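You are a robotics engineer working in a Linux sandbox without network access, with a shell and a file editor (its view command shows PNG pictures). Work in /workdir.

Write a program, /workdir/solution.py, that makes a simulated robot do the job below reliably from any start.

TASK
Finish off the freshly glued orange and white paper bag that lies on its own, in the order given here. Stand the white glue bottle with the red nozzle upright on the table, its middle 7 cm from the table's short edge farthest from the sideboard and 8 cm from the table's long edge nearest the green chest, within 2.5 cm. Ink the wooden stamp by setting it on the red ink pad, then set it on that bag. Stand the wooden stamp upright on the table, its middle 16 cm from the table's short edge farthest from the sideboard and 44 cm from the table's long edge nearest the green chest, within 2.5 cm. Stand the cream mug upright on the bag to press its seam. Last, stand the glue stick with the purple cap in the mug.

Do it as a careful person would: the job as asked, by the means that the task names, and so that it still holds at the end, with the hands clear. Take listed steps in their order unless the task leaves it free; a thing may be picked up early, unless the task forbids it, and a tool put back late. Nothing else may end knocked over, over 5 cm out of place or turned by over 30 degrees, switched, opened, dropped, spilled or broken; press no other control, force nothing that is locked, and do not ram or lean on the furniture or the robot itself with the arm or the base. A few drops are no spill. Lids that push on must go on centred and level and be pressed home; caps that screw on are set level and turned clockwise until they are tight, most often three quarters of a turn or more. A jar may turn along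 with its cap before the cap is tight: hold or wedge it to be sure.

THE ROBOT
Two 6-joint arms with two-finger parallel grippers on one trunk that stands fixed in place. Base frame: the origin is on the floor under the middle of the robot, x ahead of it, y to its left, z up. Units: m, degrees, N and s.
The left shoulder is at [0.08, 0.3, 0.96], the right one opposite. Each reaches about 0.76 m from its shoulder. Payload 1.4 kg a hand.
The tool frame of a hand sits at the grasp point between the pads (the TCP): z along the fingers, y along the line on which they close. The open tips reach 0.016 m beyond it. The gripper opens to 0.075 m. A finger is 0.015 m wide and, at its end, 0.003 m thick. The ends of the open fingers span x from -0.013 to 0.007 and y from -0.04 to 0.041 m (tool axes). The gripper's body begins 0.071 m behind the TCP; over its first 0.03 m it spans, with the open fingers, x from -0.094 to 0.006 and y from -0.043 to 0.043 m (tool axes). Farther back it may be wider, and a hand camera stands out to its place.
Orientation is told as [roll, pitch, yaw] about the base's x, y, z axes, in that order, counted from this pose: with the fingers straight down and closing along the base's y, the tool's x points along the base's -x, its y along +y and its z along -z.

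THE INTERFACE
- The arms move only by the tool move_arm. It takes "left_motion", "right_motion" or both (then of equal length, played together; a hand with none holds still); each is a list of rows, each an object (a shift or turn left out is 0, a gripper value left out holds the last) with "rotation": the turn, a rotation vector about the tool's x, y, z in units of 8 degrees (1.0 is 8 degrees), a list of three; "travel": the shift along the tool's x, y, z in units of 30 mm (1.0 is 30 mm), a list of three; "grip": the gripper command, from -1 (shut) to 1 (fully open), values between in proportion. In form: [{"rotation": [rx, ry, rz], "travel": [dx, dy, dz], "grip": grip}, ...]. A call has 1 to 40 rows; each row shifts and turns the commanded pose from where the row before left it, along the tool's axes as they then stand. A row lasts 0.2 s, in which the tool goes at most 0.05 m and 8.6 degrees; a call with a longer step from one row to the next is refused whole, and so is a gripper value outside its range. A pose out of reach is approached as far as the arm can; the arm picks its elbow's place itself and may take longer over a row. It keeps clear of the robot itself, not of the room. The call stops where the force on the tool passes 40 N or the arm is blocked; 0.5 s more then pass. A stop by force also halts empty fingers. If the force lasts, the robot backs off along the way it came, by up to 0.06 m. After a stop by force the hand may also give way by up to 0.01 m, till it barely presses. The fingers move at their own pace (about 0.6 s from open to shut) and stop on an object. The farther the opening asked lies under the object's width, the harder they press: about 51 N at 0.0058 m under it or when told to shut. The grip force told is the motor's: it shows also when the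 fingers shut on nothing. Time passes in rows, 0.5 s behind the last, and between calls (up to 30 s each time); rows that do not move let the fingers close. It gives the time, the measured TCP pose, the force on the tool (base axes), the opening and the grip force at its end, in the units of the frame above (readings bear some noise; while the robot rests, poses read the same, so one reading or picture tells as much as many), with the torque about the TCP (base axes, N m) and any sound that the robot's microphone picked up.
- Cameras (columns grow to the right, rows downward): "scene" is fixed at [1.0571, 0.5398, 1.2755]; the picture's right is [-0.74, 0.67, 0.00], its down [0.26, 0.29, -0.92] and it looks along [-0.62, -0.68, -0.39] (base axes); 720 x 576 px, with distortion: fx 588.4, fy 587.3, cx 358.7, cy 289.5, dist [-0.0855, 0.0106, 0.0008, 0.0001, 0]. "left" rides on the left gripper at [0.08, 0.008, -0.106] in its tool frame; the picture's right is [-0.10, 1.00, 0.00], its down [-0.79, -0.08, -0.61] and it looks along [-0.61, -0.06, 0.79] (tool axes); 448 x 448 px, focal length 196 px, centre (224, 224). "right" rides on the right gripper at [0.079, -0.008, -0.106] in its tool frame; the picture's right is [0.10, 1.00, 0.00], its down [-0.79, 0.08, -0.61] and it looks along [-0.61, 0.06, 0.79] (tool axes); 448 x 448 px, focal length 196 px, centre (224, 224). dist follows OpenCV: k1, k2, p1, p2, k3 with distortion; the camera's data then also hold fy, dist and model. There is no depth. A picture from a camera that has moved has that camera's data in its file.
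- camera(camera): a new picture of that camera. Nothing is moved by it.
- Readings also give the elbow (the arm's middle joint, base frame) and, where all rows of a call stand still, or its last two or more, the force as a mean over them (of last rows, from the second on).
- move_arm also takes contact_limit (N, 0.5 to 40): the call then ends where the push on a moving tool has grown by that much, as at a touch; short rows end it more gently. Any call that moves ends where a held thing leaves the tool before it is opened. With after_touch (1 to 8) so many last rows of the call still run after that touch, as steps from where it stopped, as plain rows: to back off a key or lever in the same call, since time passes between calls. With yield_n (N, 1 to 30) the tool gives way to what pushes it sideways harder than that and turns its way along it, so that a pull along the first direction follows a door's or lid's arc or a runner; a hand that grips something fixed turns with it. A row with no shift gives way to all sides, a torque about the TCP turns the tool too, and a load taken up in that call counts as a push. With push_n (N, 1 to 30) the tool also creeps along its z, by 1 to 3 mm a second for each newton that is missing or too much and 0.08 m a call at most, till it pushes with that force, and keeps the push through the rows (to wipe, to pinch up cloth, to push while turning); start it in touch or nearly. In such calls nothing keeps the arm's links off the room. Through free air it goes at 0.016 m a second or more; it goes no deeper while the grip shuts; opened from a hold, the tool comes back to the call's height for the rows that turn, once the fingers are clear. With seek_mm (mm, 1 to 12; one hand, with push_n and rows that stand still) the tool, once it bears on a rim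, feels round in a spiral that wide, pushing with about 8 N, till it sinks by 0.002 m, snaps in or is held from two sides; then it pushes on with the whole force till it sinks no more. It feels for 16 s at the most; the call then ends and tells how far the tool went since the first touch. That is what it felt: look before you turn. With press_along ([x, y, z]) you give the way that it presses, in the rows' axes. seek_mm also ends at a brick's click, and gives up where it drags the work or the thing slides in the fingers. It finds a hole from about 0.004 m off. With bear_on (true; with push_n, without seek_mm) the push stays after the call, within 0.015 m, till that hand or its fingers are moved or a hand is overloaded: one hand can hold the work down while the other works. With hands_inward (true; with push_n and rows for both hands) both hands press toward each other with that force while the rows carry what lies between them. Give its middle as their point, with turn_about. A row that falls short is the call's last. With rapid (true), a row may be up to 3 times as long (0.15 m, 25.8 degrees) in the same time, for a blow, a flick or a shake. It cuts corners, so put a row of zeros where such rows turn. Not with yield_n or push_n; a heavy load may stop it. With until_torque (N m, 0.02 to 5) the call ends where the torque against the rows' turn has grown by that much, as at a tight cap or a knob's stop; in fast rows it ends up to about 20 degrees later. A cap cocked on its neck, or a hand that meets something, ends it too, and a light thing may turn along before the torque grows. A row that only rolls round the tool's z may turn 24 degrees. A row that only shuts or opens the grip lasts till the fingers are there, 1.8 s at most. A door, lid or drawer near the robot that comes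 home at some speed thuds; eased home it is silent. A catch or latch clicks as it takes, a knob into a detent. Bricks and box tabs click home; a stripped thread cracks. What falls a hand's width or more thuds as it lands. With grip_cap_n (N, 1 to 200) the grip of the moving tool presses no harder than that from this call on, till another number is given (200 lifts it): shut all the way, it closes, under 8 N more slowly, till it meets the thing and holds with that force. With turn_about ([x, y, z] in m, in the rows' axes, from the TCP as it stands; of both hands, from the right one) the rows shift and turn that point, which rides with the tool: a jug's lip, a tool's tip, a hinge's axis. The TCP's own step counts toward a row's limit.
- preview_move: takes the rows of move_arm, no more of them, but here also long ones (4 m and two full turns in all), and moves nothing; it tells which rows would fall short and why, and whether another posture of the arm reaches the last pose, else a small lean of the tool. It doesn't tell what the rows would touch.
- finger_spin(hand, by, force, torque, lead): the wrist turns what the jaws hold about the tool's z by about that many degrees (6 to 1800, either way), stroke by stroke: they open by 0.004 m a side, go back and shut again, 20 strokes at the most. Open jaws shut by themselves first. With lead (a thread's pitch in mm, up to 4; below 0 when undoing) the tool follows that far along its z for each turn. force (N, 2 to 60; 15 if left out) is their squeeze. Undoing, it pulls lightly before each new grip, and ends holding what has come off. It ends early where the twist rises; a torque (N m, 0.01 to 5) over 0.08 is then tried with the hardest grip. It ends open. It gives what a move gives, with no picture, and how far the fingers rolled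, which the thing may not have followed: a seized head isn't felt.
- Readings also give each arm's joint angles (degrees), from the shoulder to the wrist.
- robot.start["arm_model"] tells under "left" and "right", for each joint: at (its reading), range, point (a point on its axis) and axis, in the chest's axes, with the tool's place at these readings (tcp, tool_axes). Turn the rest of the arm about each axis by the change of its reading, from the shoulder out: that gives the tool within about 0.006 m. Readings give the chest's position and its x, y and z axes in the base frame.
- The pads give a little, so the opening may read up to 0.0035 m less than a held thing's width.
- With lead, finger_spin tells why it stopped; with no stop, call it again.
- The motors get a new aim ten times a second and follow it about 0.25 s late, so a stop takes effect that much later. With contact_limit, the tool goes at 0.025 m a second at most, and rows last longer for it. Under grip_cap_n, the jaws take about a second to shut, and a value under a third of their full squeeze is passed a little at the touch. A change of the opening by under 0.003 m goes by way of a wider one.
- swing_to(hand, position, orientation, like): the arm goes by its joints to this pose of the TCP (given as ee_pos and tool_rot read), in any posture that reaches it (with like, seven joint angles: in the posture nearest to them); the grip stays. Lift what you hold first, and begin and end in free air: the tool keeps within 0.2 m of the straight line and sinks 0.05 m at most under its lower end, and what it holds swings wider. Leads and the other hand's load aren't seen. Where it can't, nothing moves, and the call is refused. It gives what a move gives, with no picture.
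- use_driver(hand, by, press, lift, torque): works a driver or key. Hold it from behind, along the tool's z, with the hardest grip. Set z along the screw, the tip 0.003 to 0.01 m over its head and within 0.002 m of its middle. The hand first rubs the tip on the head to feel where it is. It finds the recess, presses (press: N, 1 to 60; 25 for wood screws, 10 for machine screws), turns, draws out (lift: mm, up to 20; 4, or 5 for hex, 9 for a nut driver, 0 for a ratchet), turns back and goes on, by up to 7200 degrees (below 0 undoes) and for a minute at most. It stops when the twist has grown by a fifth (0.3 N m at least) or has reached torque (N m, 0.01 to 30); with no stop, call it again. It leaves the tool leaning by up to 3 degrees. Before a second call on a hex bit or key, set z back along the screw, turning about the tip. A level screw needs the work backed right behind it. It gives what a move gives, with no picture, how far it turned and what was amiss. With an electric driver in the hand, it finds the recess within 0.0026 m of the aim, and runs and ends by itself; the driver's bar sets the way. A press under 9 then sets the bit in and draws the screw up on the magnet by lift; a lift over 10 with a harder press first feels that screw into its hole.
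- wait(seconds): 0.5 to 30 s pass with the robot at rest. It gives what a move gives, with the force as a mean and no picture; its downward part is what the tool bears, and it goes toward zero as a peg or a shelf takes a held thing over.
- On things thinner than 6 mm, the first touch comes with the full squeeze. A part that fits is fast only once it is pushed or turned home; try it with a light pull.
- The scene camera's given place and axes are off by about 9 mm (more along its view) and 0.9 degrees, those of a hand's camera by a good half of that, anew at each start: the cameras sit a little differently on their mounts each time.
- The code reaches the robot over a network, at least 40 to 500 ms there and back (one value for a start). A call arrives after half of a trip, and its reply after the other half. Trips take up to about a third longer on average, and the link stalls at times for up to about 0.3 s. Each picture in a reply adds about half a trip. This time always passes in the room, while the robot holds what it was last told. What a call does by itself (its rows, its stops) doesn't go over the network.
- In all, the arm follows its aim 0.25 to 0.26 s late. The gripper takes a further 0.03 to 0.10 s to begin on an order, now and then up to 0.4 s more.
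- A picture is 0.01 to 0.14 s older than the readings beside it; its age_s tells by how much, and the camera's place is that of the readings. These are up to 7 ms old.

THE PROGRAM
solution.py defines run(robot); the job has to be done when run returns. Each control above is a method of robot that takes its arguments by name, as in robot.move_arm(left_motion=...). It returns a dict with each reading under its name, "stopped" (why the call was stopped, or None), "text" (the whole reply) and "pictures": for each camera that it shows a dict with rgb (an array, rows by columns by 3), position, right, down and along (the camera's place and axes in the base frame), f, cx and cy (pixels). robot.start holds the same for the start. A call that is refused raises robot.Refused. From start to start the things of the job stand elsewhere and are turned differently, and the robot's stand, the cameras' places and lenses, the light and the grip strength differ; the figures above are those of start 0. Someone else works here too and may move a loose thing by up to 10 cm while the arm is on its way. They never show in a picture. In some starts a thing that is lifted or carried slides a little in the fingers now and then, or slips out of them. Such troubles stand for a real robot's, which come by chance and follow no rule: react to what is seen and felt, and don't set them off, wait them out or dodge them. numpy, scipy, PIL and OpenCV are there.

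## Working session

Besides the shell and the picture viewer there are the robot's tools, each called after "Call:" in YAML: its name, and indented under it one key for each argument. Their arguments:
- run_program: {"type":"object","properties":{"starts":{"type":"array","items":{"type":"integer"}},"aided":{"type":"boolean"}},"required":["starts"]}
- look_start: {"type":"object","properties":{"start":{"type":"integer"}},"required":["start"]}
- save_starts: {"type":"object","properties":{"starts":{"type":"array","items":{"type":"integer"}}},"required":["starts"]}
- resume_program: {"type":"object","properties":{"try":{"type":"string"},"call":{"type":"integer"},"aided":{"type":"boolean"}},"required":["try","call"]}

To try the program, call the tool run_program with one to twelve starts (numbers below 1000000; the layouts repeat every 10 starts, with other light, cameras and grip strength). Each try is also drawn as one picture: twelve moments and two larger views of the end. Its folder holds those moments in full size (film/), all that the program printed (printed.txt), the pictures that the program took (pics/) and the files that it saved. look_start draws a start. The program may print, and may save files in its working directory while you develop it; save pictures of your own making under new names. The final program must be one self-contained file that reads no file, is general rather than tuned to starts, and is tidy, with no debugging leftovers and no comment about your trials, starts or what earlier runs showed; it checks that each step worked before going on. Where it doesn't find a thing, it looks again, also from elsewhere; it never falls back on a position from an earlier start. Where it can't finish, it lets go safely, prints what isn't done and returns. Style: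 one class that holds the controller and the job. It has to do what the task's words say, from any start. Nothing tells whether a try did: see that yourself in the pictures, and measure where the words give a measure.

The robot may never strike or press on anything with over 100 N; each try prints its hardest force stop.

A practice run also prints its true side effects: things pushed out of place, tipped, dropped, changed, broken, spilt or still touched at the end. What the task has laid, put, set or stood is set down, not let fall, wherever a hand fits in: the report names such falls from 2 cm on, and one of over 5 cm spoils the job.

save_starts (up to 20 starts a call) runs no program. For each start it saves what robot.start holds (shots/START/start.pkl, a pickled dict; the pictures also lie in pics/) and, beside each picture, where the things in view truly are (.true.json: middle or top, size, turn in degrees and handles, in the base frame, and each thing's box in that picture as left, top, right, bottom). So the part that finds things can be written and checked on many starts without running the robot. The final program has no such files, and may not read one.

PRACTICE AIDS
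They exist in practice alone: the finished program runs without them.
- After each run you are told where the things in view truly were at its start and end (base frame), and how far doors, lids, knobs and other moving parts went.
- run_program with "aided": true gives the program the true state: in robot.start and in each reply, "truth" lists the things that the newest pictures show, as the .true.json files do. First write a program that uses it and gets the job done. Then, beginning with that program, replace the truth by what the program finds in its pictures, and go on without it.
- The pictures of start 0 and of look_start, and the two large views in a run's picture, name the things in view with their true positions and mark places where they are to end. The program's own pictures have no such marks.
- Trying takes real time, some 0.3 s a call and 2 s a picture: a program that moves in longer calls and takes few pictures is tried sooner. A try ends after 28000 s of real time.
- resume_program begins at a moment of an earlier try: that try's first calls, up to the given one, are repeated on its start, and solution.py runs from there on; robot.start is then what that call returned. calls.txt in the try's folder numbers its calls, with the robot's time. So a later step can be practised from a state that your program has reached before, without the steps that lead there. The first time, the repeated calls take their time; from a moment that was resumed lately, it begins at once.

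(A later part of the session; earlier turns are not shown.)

```bash
cd /workdir; export OMP_NUM_THREADS=1 OPENBLAS_NUM_THREADS=1; python dev/rep.py 007_start100 1 | cut -c1-170 | head -70; echo; python dev/rep.py 007_start108 1 | cut -c1-170 | head -60
```

```text
20 PLAN glue bottle right c2.0 lean44>45 t0
36 load q0.77 G[ 0 7 57] lean45 roll-0 w52.2 | err[-7 -4 0] tilt 89/88 foot0.779
40 load q0.77 G[ 1 7 57] lean45 roll-1 w52.2 | err[-6 -4 3] tilt 1/2 foot0.765
47 == glue bottle at its place True off[3 3]t0 | err[-8 -4 1] tilt 0/0 foot0.75
47 PLAN stamp left c3.8 lean64>64 t0
64 load q0.71 G[-6 1 63] lean65 roll-0 w29.9 | err[-3 -8 0] tilt 2/1 foot0.782
68 load q0.78 G[-7 1 63] lean65 roll-1 w29.9 | err[-4 -9 1] tilt 1/2 foot0.785
75 == ink the stamp True off[-34  0]t0 | err[-3 -7 1] tilt 0/0 foot0.764
75 PLAN stamp right c1.3 lean48>48 t1
83   search stamp 0.69 was [.56] d[192 116  1]
93 load q0.64 G[ 1 -2 58] lean52 roll2 w29.8 | err[-3 -7 -1] tilt 4/0 foot0.802
97 load q0.72 G[ -1 -21 49] lean74 roll-3 w29.8 | err[3 8 1] tilt 23/3 foot0.77
97 MISSING ink pad [.47]
97 line_up FALSE
98 carry NONE
98 carry NONE
98 carry NONE
98 carry NONE
98 carry NONE
98 carry NONE
98 carry NONE
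98 carry NONE
98 carry NONE
98 carry NONE
98 carry NONE
98 carry NONE
98 carry NONE
98 carry NONE
98 carry NONE
98 carry NONE
98 carry NONE
98 carry NONE
98 carry NONE
98 carry NONE
98 carry NONE
98 carry NONE
103 put_aside
105 == stamp the bag False off[ 7 10]t0 | err[ 4 9 -2] tilt 27/0 foot0.751
105 REVISED [np.True_, np.False_, False, False, False, False]
105 PLAN stamp right c1.4 lean23>48 t1
109 still_fits FALSE
109 pick_up FALSE
109 == ink the stamp False off[-263 -18]t0 | err[-4 -3 0] tilt 3/0 foot0.751
109 PLAN stamp right c1.3 lean51>48 t3
115   search stamp 0.71 was [.42] d[ 80 235 15]
115 still_fits FALSE
116 pick_up FALSE
116 == ink the stamp False off[-263 -18]t0 | err[ 76 194 -23] tilt 88/0 foot0.751
116 PLAN NONE
120   search stamp 0.80 was [.73] d[-106 -211  17]
120 find stamp looks4 | err[-50 53 -17] tilt 103/0 foot0.751
120 == ink the stamp False off[-263 -18]t0 | err[-50 53 -17] tilt 103/0 foot0.751
120 PLAN stamp left c3.5 lean47>56 ASIDE t4
124 MISSING stamp [.37]
124 MISSING ink pad [.39]
124 still_fits FALSE
124 pick_up FALSE
127   search stamp 0.56 was [.56] d[ 24 -28 -31]
127 find stamp looks3 | err[-4 -6 0] tilt 0/0 foot0.751
130 find ink pad looks3 | err[-4 -8 0] tilt 0/None foot0
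130 == ink the stamp False off[-263 -18]t0 | err[-4 -6 0] tilt 0/0 foot0.751
130 PLAN stamp right c1.3 lean48>48 t3
137   search stamp 0.77 was [.45] d[ 1 148 16]
137 still_fits FALSE
138 pick_up FALSE
138 == ink the stamp False off[-263 -18]t0 | err[-11 106 -22] tilt 88/0 foot0.751
138 PLAN stamp left c3.3 lean24>64 t1
143   search stamp 0.59 was [.16] d[ 17 -161  -5]
143 still_fits FALSE
143 pick_up FALSE

20 PLAN glue stick right c0.5 lean8>8 ASIDE t9
33 load q0.84 G[ 2 2 84] lean8 roll-1 w24.1 | err[-3 5 1] tilt 1/1 foot0.784
38 load q0.76 G[ 2 2 86] lean7 roll-1 w24.1 | err[-8 5 0] tilt 1/2 foot0.762
45 == glue bottle at its place False off[33 2]t90 | err[-4 4 0] tilt 89/90 foot0.75
45 PLAN glue bottle right c2.7 lean6>5 ASIDE t1
59 load q0.78 G[ 0 11 49] lean96 roll-0 w52.2 | err[-3 4 1] tilt 88/90 foot0.783
63 load q0.82 G[ 0 10 49] lean99 roll1 w52.2 | err[1 4 1] tilt 92/92 foot0.767
70 == glue bottle at its place False off[97 -1]t90 | err[-2 3 1] tilt 90/90 foot0.75
70 PLAN glue bottle right c2.4 lean35>55 t0
83 load q0.61 G[ 0 5 63] lean50 roll-1 w52.5 | err[-2 4 5] tilt 85/90 foot0.78
87 load q0.77 G[-2 -4 64] lean38 roll1 w52.5 | err[-5 -5 0] tilt 12/5 foot0.767
87 MISSING ink pad [.37]
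87 line_up FALSE
88 carry NONE
88 carry NONE
88 carry NONE
88 carry NONE
88 carry NONE
88 carry NONE
88 carry NONE
88 carry NONE
88 carry NONE
88 carry NONE
88 carry NONE
88 carry NONE
88 carry NONE
88 carry NONE
88 carry NONE
88 carry NONE
88 carry NONE
88 carry NONE
88 carry NONE
88 carry NONE
88 carry NONE
88 carry NONE
95 put_aside
97 MISSING ink pad [.37]
116   search ink pad 0.77 was [.63] d[-202 666  0]
116 find ink pad looks19 | err[-243 674  6] tilt 0/0 foot0.75
116 == glue bottle at its place False off[-11  2]t0 | err[-3 -1 1] tilt 8/0 foot0.75
116 PLAN glue bottle right c1.0 lean22>30 t0
129 load q0.79 G[ 0 3 63] lean29 roll3 w52.6 | err[0 1 2] tilt 1/0 foot0.78
133 load q0.78 G[ 1 3 63] lean29 roll3 w52.6 | err[0 1 1] tilt 0/1 foot0.768
141 MISSING glue stick [.33]
145 find glue stick looks4 | err[-9 6 1] tilt 0/0 foot0.75
145 == glue bottle at its place True off[-2 -2]t0 | err[-2 2 1] tilt 0/0 foot0.75
145 PLAN NONE
148 find stamp looks3 | err[-8 8 0] tilt 0/0 foot0.75
148 == ink the stamp False off[-42 95]t0 | err[-8 8 0] tilt 0/0 foot0.75
148 PLAN NONE
151 find stamp looks3 | err[-8 9 0] tilt 0/0 foot0.75
151 == ink the stamp False off[-42 95]t0 | err[-8 9 0] tilt 0/0 foot0.75
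151 PLAN NONE
154 find stamp looks3 | err[-8 9 0] tilt 0/0 foot0.75
154 == ink the stamp False off[-42 95]t0 | err[-8 9 0] tilt 0/0 foot0.75
154 PLAN NONE
157 find stamp looks3 | err[-8 9 0] tilt 0/0 foot0.75
157 == ink the stamp False off[-42 95]t0 | err[-8 9 0] tilt 0/0 foot0.75
157 PLAN NONE
161 find stamp looks4 | err[-8 10 -3] tilt 0/0 foot0.75
```

```bash
cd /workdir; export OMP_NUM_THREADS=1 OPENBLAS_NUM_THREADS=1; python dev/rep.py 007_start104 1 | cut -c1-170 | head -70; echo; python dev/rep.py 007_start102 1 | cut -c1-170 | head -60
```

```text
23   search mug 0.89 was [.15] d
23 find mug looks3 | err[ -3 -17  3] tilt 0/0 foot0.75
23   search ink pad 0.92 was [.92] d
23 find ink pad looks0 | err[ 1 -14  0] tilt 0/None foot0
23   search bag 1.00 was [1.0] d
23 find bag looks0 | err[ 4 -7 1] tilt 0/None foot0
23 PLAN glue bottle right c2.1 lean44>45 t0
36 load q0.84 G[ 0 7 54] lean45 roll-0 w52.2 | err[-5 -9 0] tilt 89/89 foot0.781
40 load q0.80 G[ 0 7 56] lean46 roll1 w52.2 | err[-3 -9 1] tilt 1/0 foot0.766
47 == glue bottle at its place True off[ 1 -1]t0 | err[-5 -9 1] tilt 0/0 foot0.75
47 PLAN stamp left c4.4 lean64>64 t0
52 MISSING glue stick [.3]
58 move False x2 [-5 2 -8] [ 0.7  0.7 -0. ]
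60 pick_up FALSE
64 find glue stick looks4 | err[ -4 -11  1] tilt 0/0 foot0.75
64 == ink the stamp False off[22 91]t0 | err[ 4 -12  1] tilt 0/0 foot0.75
64 PLAN stamp right c4.4 lean56>56 t0
76 move False x3 [ -4 -3 -12] [-0.6  1.   0.1]
77 pick_up FALSE
77 == ink the stamp False off[-14 91]t0 | err[ 2 -14  0] tilt 0/0 foot0.75
77 PLAN stamp right c4.8 lean56>56 t0
90 load q0.80 G[-5 -2 63] lean57 roll0 w29.9 | err[ 2 -15  0] tilt 2/1 foot0.779
94 load q0.79 G[-5 -2 63] lean58 roll0 w29.9 | err[ 1 -14  0] tilt 1/1 foot0.783
105 TRUE MOVE rubber stamp [ 1 -1 -20] tilt 0
106 == ink the stamp True off[-35  0]t0 | err[ 0 -14 -1] tilt 0/0 foot0.764
106 PLAN stamp right c1.1 lean48>48 t1
121 load q0.83 G[ 0 0 61] lean50 roll0 w30.1 | err[ 2 -14 -1] tilt 2/0 foot0.796
125 load q0.76 G[ 0 -1 60] lean50 roll2 w30.1 | err[ 1 -8 2] tilt 1/1 foot0.768
132 == stamp the bag True off[ 9 10]t0 | err[ -1 -11  1] tilt 0/0 foot0.751
132 PLAN stamp right c2.1 lean48>48 t5
145 load q0.86 G[-6 1 62] lean50 roll1 w30.1 | err[ 0 -7 1] tilt 2/0 foot0.784
148 move False x2 [ 4 -1 15] [ 0.  -1.2  0. ]
148 line_up FALSE
153 move False x2 [ 3 1 10] [ 0.2 -0.8  0.1]
153 line_up FALSE
158 move False x2 [ 4 -1 16] [-0.  -1.1 -0.2]
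158 line_up FALSE
163 load q0.81 G[-6 1 62] lean49 roll0 w30.1 | err[ -1 -17  0] tilt 1/2 foot0.77
163 MISSING mug [.4]
163 MISSING ink pad [.33]
173 TRUE MOVE rubber stamp [ 2 -2 -21] tilt 0
174 MISSING glue stick [.0]
174 MISSING ink pad [.4]
177 find glue stick looks3 | err[-12 -17  0] tilt 0/0 foot0.75
191 find ink pad looks14 | err[ 1 -16  0] tilt 0/None foot0
191 == d the stamp at its place True off[0 0]t0 | err[ -3 -16  0] tilt 0/0 foot0.75
191 PLAN mug right c3.5 lean48>48 t2
211 load q0.91 G[ 4 36 80] lean45 roll-1 w8.8 | err[ -4 -18  1] tilt 2/1 foot0.776
212 STOP right stopped in row 13 (right hand): the held thing left the tool; the commanded F[-3.6, -0.2, -0.4]
213 carry NONE
217 MISSING mug [.15]
   Giving up: I cannot find the mug.
Not done: stand the mug on the bag; stand the glue stick in the mug.
calls 248 real 1280

20 PLAN glue bottle left c3.2 lean29>60 t1
24   search stamp 0.59 was [.48] d[-17 11 32]
38 load q0.52 G[ 0 11 62] lean60 roll-1 w52.4 | err[-12 -3  3] tilt 89/89 foot0.777
43 load q0.40 G[ 1 11 62] lean59 roll-1 w52.4 | err[-11 -3  2] tilt 0/1 foot0.76
43   search stamp 0.59 was [.48] d[-17 13 32]
51   search stamp 0.59 was [.48] d[-18 14 32]
51 == glue bottle at its place True off[-3 -6]t0 | err[-10 -4  1] tilt 0/0 foot0.75
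51 PLAN stamp left c1.3 lean48>48 t1
64 load q0.72 G[-2 -1 61] lean51 roll-2 w29.7 | err[-12 -4 -2] tilt 3/2 foot0.779
69 load q0.79 G[-3 -1 60] lean48 roll-2 w29.7 | err[-12 -6  0] tilt 3/1 foot0.781
77 == ink the stamp True off[-30  3]t0 | err[-11 -4  0] tilt 0/0 foot0.764
77 PLAN stamp left c0.9 lean40>40 t1
83   search stamp 0.76 was [.54] d[154 -58  1]
83 still_fits FALSE
84 pick_up FALSE
84 == stamp the bag False off[280 27]t0 | err[105 -47 -37] tilt 89/0 foot0.764
84 REVISED [np.True_, np.False_, False, False, False, False]
84 PLAN NONE
87   search stamp 0.84 was [.84] d[-153  57  -1]
87 find stamp looks3 | err[-12 -5  0] tilt 0/0 foot0.764
87 == ink the stamp False off[-30  3]t0 | err[-12 -5  0] tilt 0/0 foot0.764
87 PLAN stamp left c1.1 lean48>48 t0
93   search stamp 0.68 was [.5] d[174 -17 18]
93 still_fits FALSE
94 pick_up FALSE
94 == ink the stamp False off[-30  3]t0 | err[123 -14 -30] tilt 104/0 foot0.764
94 PLAN NONE
97   search stamp 0.82 was [.82] d[-173  17 -18]
97 find stamp looks3 | err[-12 -5  1] tilt 0/0 foot0.764
97 == ink the stamp False off[-30  3]t0 | err[-12 -5  1] tilt 0/0 foot0.764
97 PLAN stamp left c1.1 lean48>48 t0
110 load q0.70 G[ 2 1 59] lean49 roll-0 w30.0 | err[-11 -5 -1] tilt 1/1 foot0.797
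114 load q0.68 G[ 2 1 58] lean49 roll-0 w30.0 | err[-11 -6  1] tilt 1/1 foot0.781
122 == ink the stamp True off[-29 -1]t0 | err[-12 -5  0] tilt 0/0 foot0.764
122 PLAN stamp left c1.0 lean40>40 t1
128   search stamp 0.64 was [.57] d[ 113 -107  1]
135 load q0.67 G[ 2 2 60] lean43 roll2 w30.0 | err[-12 -6 -2] tilt 3/0 foot0.796
139 load q0.58 G[ 1 2 60] lean41 roll0 w30.0 | err[-12 -6  1] tilt 2/3 foot0.769
139   search glue bottle 0.77 was [.51] d[ 24 -16  8]
149 == stamp the bag True off[ 9 -6]t0 | err[-11 -6  0] tilt 0/0 foot0.751
149 PLAN stamp right c1.2 lean48>48 t3
154 MISSING ink pad [.39]
164 load q0.87 G[-4 -3 58] lean49 roll2 w30.0 | err[-12 -3  1] tilt 3/1 foot0.784
169 load q0.87 G[-4 -2 58] lean48 roll1 w30.0 | err[-9 -4 -1] tilt 2/2 foot0.767
178 == d the stamp at its place True off[ 0 -1]t0 | err[-11 -5  0] tilt 0/0 foot0.75
178 REVISED [np.False_, np.True_, np.True_, np.True_, False, False]
178 PLAN glue bottle right c1.1 lean40>40 t1
182   search glue bottle 0.73 was [.5] d[-14 11 -8]
182 still_fits FALSE
182 pick_up FALSE
182 == glue bottle at its place False off[-3 -6]t0 | err[-12 -3  1] tilt 0/0 foot0.75
182 PLAN glue bottle right c1.0 lean30>30 t1
188 MISSING glue bottle [.35]
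188 still_fits FALSE
189 pick_up FALSE
192 find glue bottle looks3 | err[-12 -3  1] tilt 0/0 foot0.75
192 == glue bottle at its place False off[-3 -6]t0 | err[-12 -3  1] tilt 0/0 foot0.75
192 PLAN glue bottle right c1.1 lean30>30 t1
206 load q0.65 G[ 0 -1 64] lean30 roll0 w52.4 | err[-10 -3  2] tilt 0/0 foot0.783
210 load q0.63 G[ 0 -1 65] lean30 roll-0 w52.4 | err[-10 -3  2] tilt 1/0 foot0.767
```

```bash
cd /workdir && wc -l dev/*.py
```

```text
    45 dev/bundle.py
    21 dev/elev.py
    38 dev/explore_tail.py
    23 dev/fake.py
    32 dev/kin.py
    18 dev/lag.py
    24 dev/lib.py
    51 dev/logtail.py
    12 dev/mont.py
    45 dev/off.py
   130 dev/p0.py
   226 dev/p1.py
   274 dev/p2.py
   311 dev/p3.py
   243 dev/p4.py
   452 dev/p5.py
   118 dev/reg.py
    99 dev/rep.py
  1636 dev/sol.py
    18 dev/t1.py
    15 dev/t2.py
    23 dev/t3.py
    16 dev/t4.py
    31 dev/t5.py
    10 dev/t6.py
    23 dev/t7.py
    35 dev/t8.py
  3969 total
```

```bash
cd /workdir/dev && cat p0.py p1.py
```

```text
"""Finishes the glued paper bag: bottle up, stamp inked and used, mug on the bag, stick in the mug.

The arms' readings and the cameras' places are only roughly true, so the robot first calibrates
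itself by matching the tablecloth between the hand cameras and the scene camera. Things are found
by fitting their shapes to the pictures. Every step is a planned pick and place that is looked at
before, during and after, and is repeated if it did not hold.

Poses are 4 x 4 matrices in the base frame, lengths are in metres and angles in radians.
"""
import itertools
from functools import partial
from types import SimpleNamespace as Record

import cv2
import numpy as np
from scipy.spatial import cKDTree
from scipy.spatial.transform import Rotation

HANDS = ("left", "right")
JOINTS = [0, 1, 3, 4, 5, 6]  # the third of the seven readings belongs to no joint
UP = np.array([0.0, 0.0, 1.0])
FULL_OPENING = 0.075
BEAM = np.array([[-0.05, -0.44, 0.79], [0.168, 0.44, 0.86]])  # the bar that carries the shoulders
PAD_MIDDLE = -0.003  # the tool's x at the middle of the tapering finger pads
FRICTION = np.radians([0.2, 0.25, 0.4, 0.3, 0.3, 0.3])  # how far each joint stays behind its aim
STRETCH_FRICTION = np.radians([0, 1.1, 0, 0, 0, 0])  # and how much more for each metre of reach

TABLE_TOP = 0.75
EDGE_ROUNDING = 0.008  # the cloth curves out of sight this far inside the table's edge
BOTTLE_PLACE = (0.08, 0.07)  # from the long edge by the chest, from the short edge
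STAMP_PLACE = (0.44, 0.16)
MUG_FLOOR = 0.009
CLUTTER_HEIGHT = 0.025  # taken for all else that lies on the cloth
STANDOFF = 0.085  # the open hand comes from and leaves to this far from a grasp
LIFT = 0.035  # a thing is first lifted this far
MOST_TRIES = 12  # at one step

# How a held thing may have moved in the fingers, as (swing about their closing line, slide downward).
LOAD_GUESSES = [(0, 0), (0.25, 0), (-0.25, 0), (0, 0.012), (0.55, 0), (-0.55, 0), (0.25, 0.015), (-0.25, 0.015),
                (0, 0.025), (0.9, 0), (-0.9, 0), (1.3, 0), (-1.3, 0)]

# The first looks, as (point on the table, camera's place) for the left arm; the right one mirrors them.
SURVEY = [((0.42, 0.27), (0.34, 0.3, 1.08)), ((0.66, 0.24), (0.46, 0.28, 1.06)),
          ((0.68, 0.0), (0.48, 0.13, 1.02)), ((0.42, 0.0), (0.38, 0.1, 1.06))]

# Pictures are matched in a plan view: their projection on this grid in the table's plane.
CELL = 0.002
GRID = np.stack(np.meshgrid(np.arange(0.1, 1.0, CELL), np.arange(-0.75, 0.75, CELL), [TABLE_TOP],
                            indexing="ij"), -1)[:, :, 0].astype(np.float32)

# Expected size of the errors that the calibration estimates.
SCENE_SPREAD = [0.009] * 3 + [0.011] * 3  # the scene camera's shift and turn
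ARM_SPREAD = [0.025] * 6 + [0.002, 0.003, 0.012, 0.01] + [0.002] * 3 + [0.006] * 3  # offsets, sag, tool
VIEW_SPREAD = np.array([0.0012] * 3 + [0.005] * 3)  # what the arm's model leaves unexplained


class BagFinisher:
    """The controller and the job."""

    def __init__(self, robot):
        self.robot = robot
        self.reading = dict(robot.start)
        self.random = np.random.default_rng(0)
        self.arms = {hand: self.build_arm(hand) for hand in HANDS}
        self.things = self.build_things()
        self.error_spread = np.array(SCENE_SPREAD + 2 * ARM_SPREAD)
        self.error = np.zeros(len(self.error_spread))
        self.error_covariance = np.diag(self.error_spread ** 2)
        self.scenes = []  # scene pictures, oldest first
        self.matched = []  # hand pictures that the calibration rests on
        self.reference = None  # the scene pictures' plan view
        self.table = None  # pose of the table's corner
        self.cloth = None  # grid cells seen to be bare cloth
        self.on_cloth = None  # grid cells within the cloth's bounds
        self.clutter = np.zeros((0, 3))  # points on whatever else stands on the table
        self.failed_grasps = []  # tool poses at which a pick went wrong

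    # ------------------------------------------------------------------ geometry

    @staticmethod
    def pose(position=(0, 0, 0), turn=(0, 0, 0), axes=None):
        """Poses from positions and either rotation vectors or matrices."""
        if axes is None:
            turn = np.asarray(turn, float)
            axes = Rotation.from_rotvec(turn.reshape(-1, 3)).as_matrix().reshape(turn.shape + (3,))
        position = np.asarray(position, float)
        pose = np.zeros(np.broadcast_shapes(position.shape[:-1], axes.shape[:-2]) + (4, 4))
        pose[..., :3, :3], pose[..., :3, 3], pose[..., 3, 3] = axes, position, 1
        return pose

    @staticmethod
    def apply(pose, points):
        return np.atleast_2d(points) @ np.swapaxes(pose[..., :3, :3], -1, -2) + pose[..., None, :3, 3]

    @staticmethod
    def shifted(pose, shift):
        pose = pose.copy()
        pose[..., :3, 3] += shift
        return pose

    @staticmethod
    def displaced(pose, change):
        """The pose shifted by change[:3] and turned about its own origin by change[3:]."""
        pose = pose.copy()
        pose[:3, :3] = Rotation.from_rotvec(change[3:]).as_matrix() @ pose[:3, :3]
        pose[:3, 3] += change[:3]
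        return pose

    @staticmethod
    def difference(target, pose):
        """The change that displaces pose to target."""
        turn = Rotation.from_matrix(target[:3, :3] @ pose[:3, :3].T).as_rotvec()
        return np.r_[target[:3, 3] - pose[:3, 3], turn]

    @staticmethod
    def point_motion(points, centre):
        """How points move with a small shift and a small turn about centre (n x 3 x 6)."""
        turning = np.cross(np.eye(3), (points - centre)[:, None]).transpose(0, 2, 1)
        return np.concatenate([np.broadcast_to(np.eye(3), turning.shape), turning], 2)

    @staticmethod
    def blur(image, sigma):
        return cv2.GaussianBlur(image.astype(np.float32), (0, 0), sigma)

    @staticmethod
    def sample(image, pixels):
        """The image at these pixel places (rows x columns x 2), zero outside it."""
        pixels = np.clip(pixels - 0.5, -9, 2000).astype(np.float32)
        return cv2.remap(image, pixels[..., 0], pixels[..., 1], cv2.INTER_LINEAR)

    # ------------------------------------------------------------------ the things' shapes

    @staticmethod
    def lathe(colour, profile, half=(1, 1), squareness=2, sides=24):
        """A convex part: rings at the profile's (height, radius), stretched by half."""
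        angle = (np.arange(sides) + 0.5) * 2 * np.pi / sides
        ring = np.c_[np.cos(angle), np.sin(angle)]
        ring = np.sign(ring) * np.abs(ring) ** (2 / squareness) * half
        rings = np.array([np.c_[ring * radius, np.full(sides, z)] for z, radius in profile])
        return Record(colour=colour, rings=rings, corners=rings.reshape(-1, 3))

    @staticmethod
    def hold(height, width, opening, force, leans, radius=0, first=0, step=15, backs=(0,), cost=0):
        """A place to pinch a thing; first and step give the fingers' azimuths, backs how far they stop short."""
        return Record(height=height, width=width, opening=opening, force=force, leans=leans, radius=radius,
                      first=np.radians(first), step=np.radians(step), backs=backs, cost=cost)

    def build_thing(self, name, parts, sure, key, rests, holds=()):
        """sure is the agreement with pictures that counts as found, key the point that is searched for
        first, and rests are the (turn, height) in which the thing can rest."""
        surface, probes = [], {}
        for part in parts:
            for low, high in zip(part.rings, part.rings[1:]):
                steps = int(np.linalg.norm(high - low, axis=1).max() / 0.003) + 2
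                surface.append(np.linspace(low, high, steps).reshape(-1, 3))
            outer = part.rings[np.ptp(part.rings, axis=1).any(1)]
            rings = np.linspace(outer[0], outer[-1], 3)[:, ::outer.shape[1] // 6].reshape(-1, 3)
            inner = 0.7 * rings + 0.3 * rings.mean(0)
            probes.setdefault(part.colour, []).extend(inner if np.ptp(inner) > 0.09 or part is parts[0] else inner[::3])
        surface = np.concatenate(surface)
        surface = surface[np.unique(np.rint(surface / 0.003), axis=0, return_index=True)[1]]
        foot = np.ptp(parts[0].corners, axis=0) / 2 + (0.013, 0.013, 0)
        surround = [foot * (x, y, 1) for x in np.linspace(-1, 1, 5) for y in np.linspace(-1, 1, 5) if 1 in (abs(x), abs(y))]
        rests = [self.pose((0, 0, height), np.radians(turn)) for turn, height in rests]
        return Record(name=name, parts=parts, surface=surface, tree=cKDTree(surface), surround=np.array(surround),
                      probes={colour: np.array(points) for colour, points in probes.items()}, key=np.array(key),
                      middle=(surface.min(0) + surface.max(0)) / 2, rests=rests, flat=not holds, holds=holds,
                      sure=sure, pose=None, held=False, missing=False, placed=False)

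    def build_things(self):
        """Each thing's origin is in the middle of its foot, with z along its upright axis."""
        lathe, upright = self.lathe, ((0, 0, 0), 0)
        bottle = [
            lathe("white", [(0, 0), (0, 0.86), (0.005, 1), (0.076, 1), (0.083, 0.86), (0.088, 0.55)],
                  (0.0265, 0.015), 3.2, 36),
            lathe("white", [(0.088, 0.015), (0.103, 0.015), (0.103, 0)]),
            lathe("red", [(0.108, 0.0085), (0.12, 0.0075), (0.133, 0.004), (0.135, 0.002)], sides=12)]
        stamp = [
            lathe("wood", [(0.004, 0), (0.004, 1), (0.018, 1), (0.018, 0)], (0.03, 0.0148), 12, 36),
            lathe("wood", [(0.018, 0.0085), (0.036, 0.007)], sides=12),
            lathe("wood", [(0.036, 0.007), (0.05, 0.0127), (0.058, 0.0155), (0.065, 0.016),
                           (0.072, 0.0125), (0.078, 0.002)])]
        mug = [lathe("cream", [(0, 0), (0, 0.036), (0.005, 0.039), (0.095, 0.039), (0.095, 0.0345),
                               (MUG_FLOOR, 0.0345), (MUG_FLOOR, 0)], sides=64)]
        bow = np.array([(0.039, 0, 0.075), (0.059, 0, 0.075), (0.072, 0, 0.059), (0.069, 0, 0.038),
                        (0.055, 0, 0.024), (0.039, 0, 0.021)])
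        for start, end in zip(bow, bow[1:]):
            tube = lathe("cream", [(0, 0.0052), (np.linalg.norm(end - start), 0.0052)], sides=12)
            place = self.pose(start, (0, np.arctan2(*(end - start)[::2]), 0))
            mug.append(Record(colour="cream", rings=self.apply(place, tube.rings),
                              corners=self.apply(place, tube.corners)))
        stick = [lathe("pale", [(0, 0), (0, 0.0122), (0.057, 0.0122)]),
                 lathe("purple", [(0.057, 0.012), (0.094, 0.012), (0.097, 0.009), (0.097, 0)])]
        pad = [lathe("ink", [(0, 1), (0, 1), (0, 0)], (0.0517, 0.033), 60)]
        bag = [lathe("paper", [(0, 1), (0, 1), (0, 0)], (0.0825, 0.0525), 200)]
        leans = np.arange(-64, 65, 8)
        bottle_holds = [self.hold(height, width, FULL_OPENING, 25, np.arange(-110, 111, 5), first=first, step=180,
                                  backs=(0.002, 0.006, 0.009), cost=8 * abs(height - 0.05))
                        for height in (0.048, 0.062) for first, width in ((90, 0.053), (0, 0.03))]
        things = [
            self.build_thing("glue stick", stick, 0.5, (0, 0, 0.078), [upright, ((90, 0, 0), 0.012)],
                             [self.hold(0.084, 0.024, 0.06, 25, leans, backs=(0.002, 0.007)),
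                              self.hold(0.084, 0.024, 0.038, 25, leans, backs=(0.007,), cost=1)]),
            self.build_thing("glue bottle", bottle, 0.5, (0, 0, 0.118),
                             [upright, ((90, 0, 0), 0.015), ((0, 90, 0), 0.0265)], bottle_holds),
            self.build_thing("stamp", stamp, 0.55, (0, 0, 0.06), [upright, ((88, 0, 0), 0.0148), ((0, 104, 0), 0.032)],
                             [self.hold(0.063, 0.032, 0.068, 40, leans, backs=(-0.002, 0.005))]),
            self.build_thing("mug", mug, 0.65, (0, 0, 0.06), [upright, ((90, 0, 0), 0.039)],
                             [self.hold(0.082, 0.006, 0.036, 200, leans, radius=0.0367)]),
            self.build_thing("ink pad", pad, 0.72, (0, 0, 0), [((0, 0, 0), 0.014)]),
            self.build_thing("bag", bag, 0.8, (0, 0, 0), [((0, 0, 0), 0.002)])]
        return {thing.name: thing for thing in things}

    # ------------------------------------------------------------------ the arms' model

    def build_arm(self, hand):
        model = self.reading["arm_model"][hand]
        points, axes = np.array(model["point"])[JOINTS], np.array(model["axis"])[JOINTS]
        angles, sense = np.radians(model["at"])[JOINTS], np.sign(axes[0, 2])
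        outward = np.array([np.cos(sense * angles[0]), np.sin(sense * angles[0]), 0])
        forearm = points[3] - points[2]
        wrist = points[4] + axes[4] * ((points[5] - points[4]) @ axes[4])
        tool = self.read_pose(hand)
        first = len(SCENE_SPREAD) + len(ARM_SPREAD) * HANDS.index(hand)
        mount = np.linalg.inv(tool) @ self.camera_pose(self.reading["pictures"][hand])
        return Record(
            hand=hand, sense=sense, limits=np.radians(model["range"])[JOINTS],
            base=np.r_[points[0, :2], points[1, 2]] + self.reading["chest position"],
            shoulder=(points[1] - points[0]) @ outward, upper=np.linalg.norm(points[2] - points[1]),
            fore=np.linalg.norm(forearm), wrist=np.linalg.norm(wrist - points[3]),
            kink=np.arctan2(forearm @ outward, forearm[2]) - angles[1] - angles[2],
            tcp=np.array(model["tool_axes"]) @ (model["tcp"] - wrist),
            errors=np.arange(first, first + len(ARM_SPREAD)), given_mount=mount, mount=mount,
            command=tool, residual=(np.zeros(3), np.zeros(6)), load=None, hold=None, grasp=None)

    def read_pose(self, hand):
        turn = Rotation.from_euler("xyz", self.reading[hand + "_tool_rot"], degrees=True)
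        return self.pose(self.reading[hand + "_ee_pos"], axes=turn.as_matrix() * [-1, 1, -1])

    def opening(self, arm):
        return self.reading[arm.hand + "_grip_width"]

    def chain(self, arm, angles):
        """For joint angles (... x 6): a point on and the direction of each axis, and the tool's pose."""
        swing, roll, spin = (arm.sense * angles[..., i, None] for i in (0, 4, 5))
        outward = np.concatenate([np.cos(swing), np.sin(swing), 0 * swing], -1)
        across = np.cross(UP, outward)
        slopes = np.cumsum(angles[..., 1:4], -1)

        def along(slope):
            return np.sin(slope)[..., None] * outward + np.cos(slope)[..., None] * UP

        shoulder = arm.base + arm.shoulder * outward
        elbow = shoulder + arm.upper * along(slopes[..., 0])
        bend = elbow + arm.fore * along(slopes[..., 1] + arm.kink)
        wrist = bend + arm.wrist * along(slopes[..., 2])
        hinge = along(slopes[..., 2] + np.pi / 2)
        roll = roll - arm.sense * np.pi / 2
        z = np.cos(roll) * along(slopes[..., 2]) - np.sin(roll) * across
        x = np.cos(spin) * hinge + np.sin(spin) * np.cross(z, hinge)
        axes = np.stack([x, np.cross(z, x), z], -1)
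        points = np.stack([arm.base + 0 * wrist, shoulder, elbow, bend, wrist, wrist], -2)
        directions = np.stack([UP + 0 * z, across, across, across, hinge, z], -2)
        return points, directions, self.pose(wrist + axes @ arm.tcp, axes=axes)

    @staticmethod
    def solve(arm, poses):
        """Joint angles for tool poses, and how far they stay from any limit (below 0: out of reach)."""
        x, z = poses[..., :3, 0], poses[..., :3, 2]
        wrist = poses[..., :3, 3] - poses[..., :3, :3] @ arm.tcp - arm.base
        swing = np.arctan2(wrist[..., 1], wrist[..., 0])
        cos, sin = np.cos(swing), np.sin(swing)
        slope = np.arctan2(z[..., 0] * cos + z[..., 1] * sin, z[..., 2]) % (2 * np.pi)
        roll = np.pi / 2 - arm.sense * np.arcsin(np.clip(z[..., 1] * cos - z[..., 0] * sin, -1, 1))
        hinge = np.stack([np.cos(slope) * cos, np.cos(slope) * sin, -np.sin(slope)], -1)
        spin = arm.sense * np.arctan2((np.cross(hinge, x) * z).sum(-1), (hinge * x).sum(-1))
        out = np.hypot(wrist[..., 0], wrist[..., 1]) - arm.shoulder - arm.wrist * np.sin(slope)
        height = wrist[..., 2] - arm.wrist * np.cos(slope)
        stretch = (out ** 2 + height ** 2 - arm.upper ** 2 - arm.fore ** 2) / (2 * arm.upper * arm.fore)
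        fold = np.arccos(np.clip(stretch, -1, 1))
        lean = np.arctan2(out, height) - np.arctan2(arm.fore * np.sin(fold), arm.upper + arm.fore * np.cos(fold))
        elbow = fold - arm.kink
        angles = np.stack([arm.sense * swing, lean, elbow, slope - lean - elbow, roll, spin], -1)
        slack = np.minimum(angles - arm.limits[:, 0], arm.limits[:, 1] - angles).min(-1)
        return angles, np.minimum(slack, (fold - 0.25) / 2.5)

    def error_effects(self, arm, read):
        """How each of the arm's errors displaces the tool from where it is read (6 x errors)."""
        points, directions, _ = self.chain(arm, self.solve(arm, read)[0])
        twists = np.c_[np.cross(directions, read[:3, 3] - points), directions]
        masses = [(1.4, points[1:3].mean(0)), (1.0, points[2:4].mean(0)), (0.8, points[4]),
                  (0.8, points[4] + 0.07 * directions[5])]
        sag = [twists[joint] * sum(np.cross(place - points[joint], -9.8 * mass * UP) @ directions[joint]
                                   for mass, place in masses[joint - 1:]) for joint in range(1, 5)]
        return np.c_[twists.T, np.array(sag).T, np.kron(np.eye(2), read[:3, :3])]

    def tool_error(self, arm, read):
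        """The calibrated error, with what the last picture showed beyond it if that was taken nearby."""
        place, residual = arm.residual
        nearness = np.exp(-(np.linalg.norm(read[:3, 3] - place) / 0.15) ** 2)
        return self.error_effects(arm, read) @ self.error[arm.errors] + nearness * residual

    def tool(self, arm):
        """Where the tool truly is."""
        read = self.read_pose(arm.hand)
        return self.displaced(read, self.tool_error(arm, read))

    def as_read(self, arm, pose):
        """What the arm reads when its tool truly is at pose."""
        read = pose
        for _ in range(2):
            read = self.displaced(pose, -self.tool_error(arm, read))
        return read

    @staticmethod
    def gripper_parts(opening):
        """The gripper as convex parts in the tool frame; only the fingers' outlines are exact."""
        def finger(side, colour, *sections):
            corners = [(x, side * (opening / 2 + y), z) for z, back, thick, back_thick in sections
                       for x, y in ((0.003, 0), (0.003, thick), (back, 0), (back, back_thick))]
            return Record(colour=colour, corners=np.array(corners))

        def block(*spans):
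            return Record(colour=None, corners=np.array(list(itertools.product(*spans))))

        tip, waist, root = (0.016, -0.002, 0.0028, 0.0025), (-0.04, -0.041, 0.022, 0.008), (-0.062, -0.09, 0.029, 0.02)
        return ([finger(side, "steel", tip, waist) for side in (-1, 1)]
                + [finger(side, None, waist, root) for side in (-1, 1)]
                + [block((0.003, -0.09), (-0.052, 0.052), (-0.056, -0.09)),
                   block((-0.012, -0.07), (-0.03, 0.03), (-0.09, -0.15))])

    @staticmethod
    def hand_spheres(opening):
        """Spheres (x, y, z, radius) in the tool frame that fill the fingers, body and camera."""
        spheres = []
        for z in (0.014, 0.009, 0.004, -0.002, -0.009, -0.017, -0.026, -0.037, -0.05):
            radius = np.interp(-z, (-0.016, 0.05), (0.0015, 0.013))
            back = np.interp(-z, (-0.016, 0, 0.037, 0.05), (-0.006, -0.014, -0.045, -0.08))
            count = int((0.005 - back - 2 * radius) / max(1.4 * radius, 0.004)) + 2
            for x, side in itertools.product(np.linspace(back + radius, 0.005 - radius, count), (-1, 1)):
                spheres.append((x, side * (opening / 2 + radius), z, radius))
        spheres += [(x, y, -0.074, 0.026) for x in np.linspace(-0.078, -0.012, 4)
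                    for y in np.linspace(-0.04, 0.04, 5)]
        spheres += [(-0.044, 0, z, 0.04) for z in (-0.1, -0.125, -0.15, -0.175)]
        spheres += [(x, 0, -0.108, 0.016) for x in (0, 0.02, 0.04, 0.06)]
        return np.array(spheres + [(0.085, 0, -0.109, 0.027), (-0.08, 0, -0.1, 0.032)])

    def arm_spheres(self, arm, poses, opening):
        """Centres (poses x spheres x 3) and radii of spheres that fill the hand and the forearm."""
        hand = self.hand_spheres(opening)
        points, directions, _ = self.chain(arm, self.solve(arm, poses)[0])
        links = np.linspace(points[:, 3], points[:, 2], 6, axis=1)
        motor = points[:, 4:5] - 0.06 * directions[:, 4:5]
        centres = np.concatenate([self.apply(poses, hand[:, :3]), links, motor], 1)
        return centres, np.r_[hand[:, 3], np.full(7, 0.05)]
```

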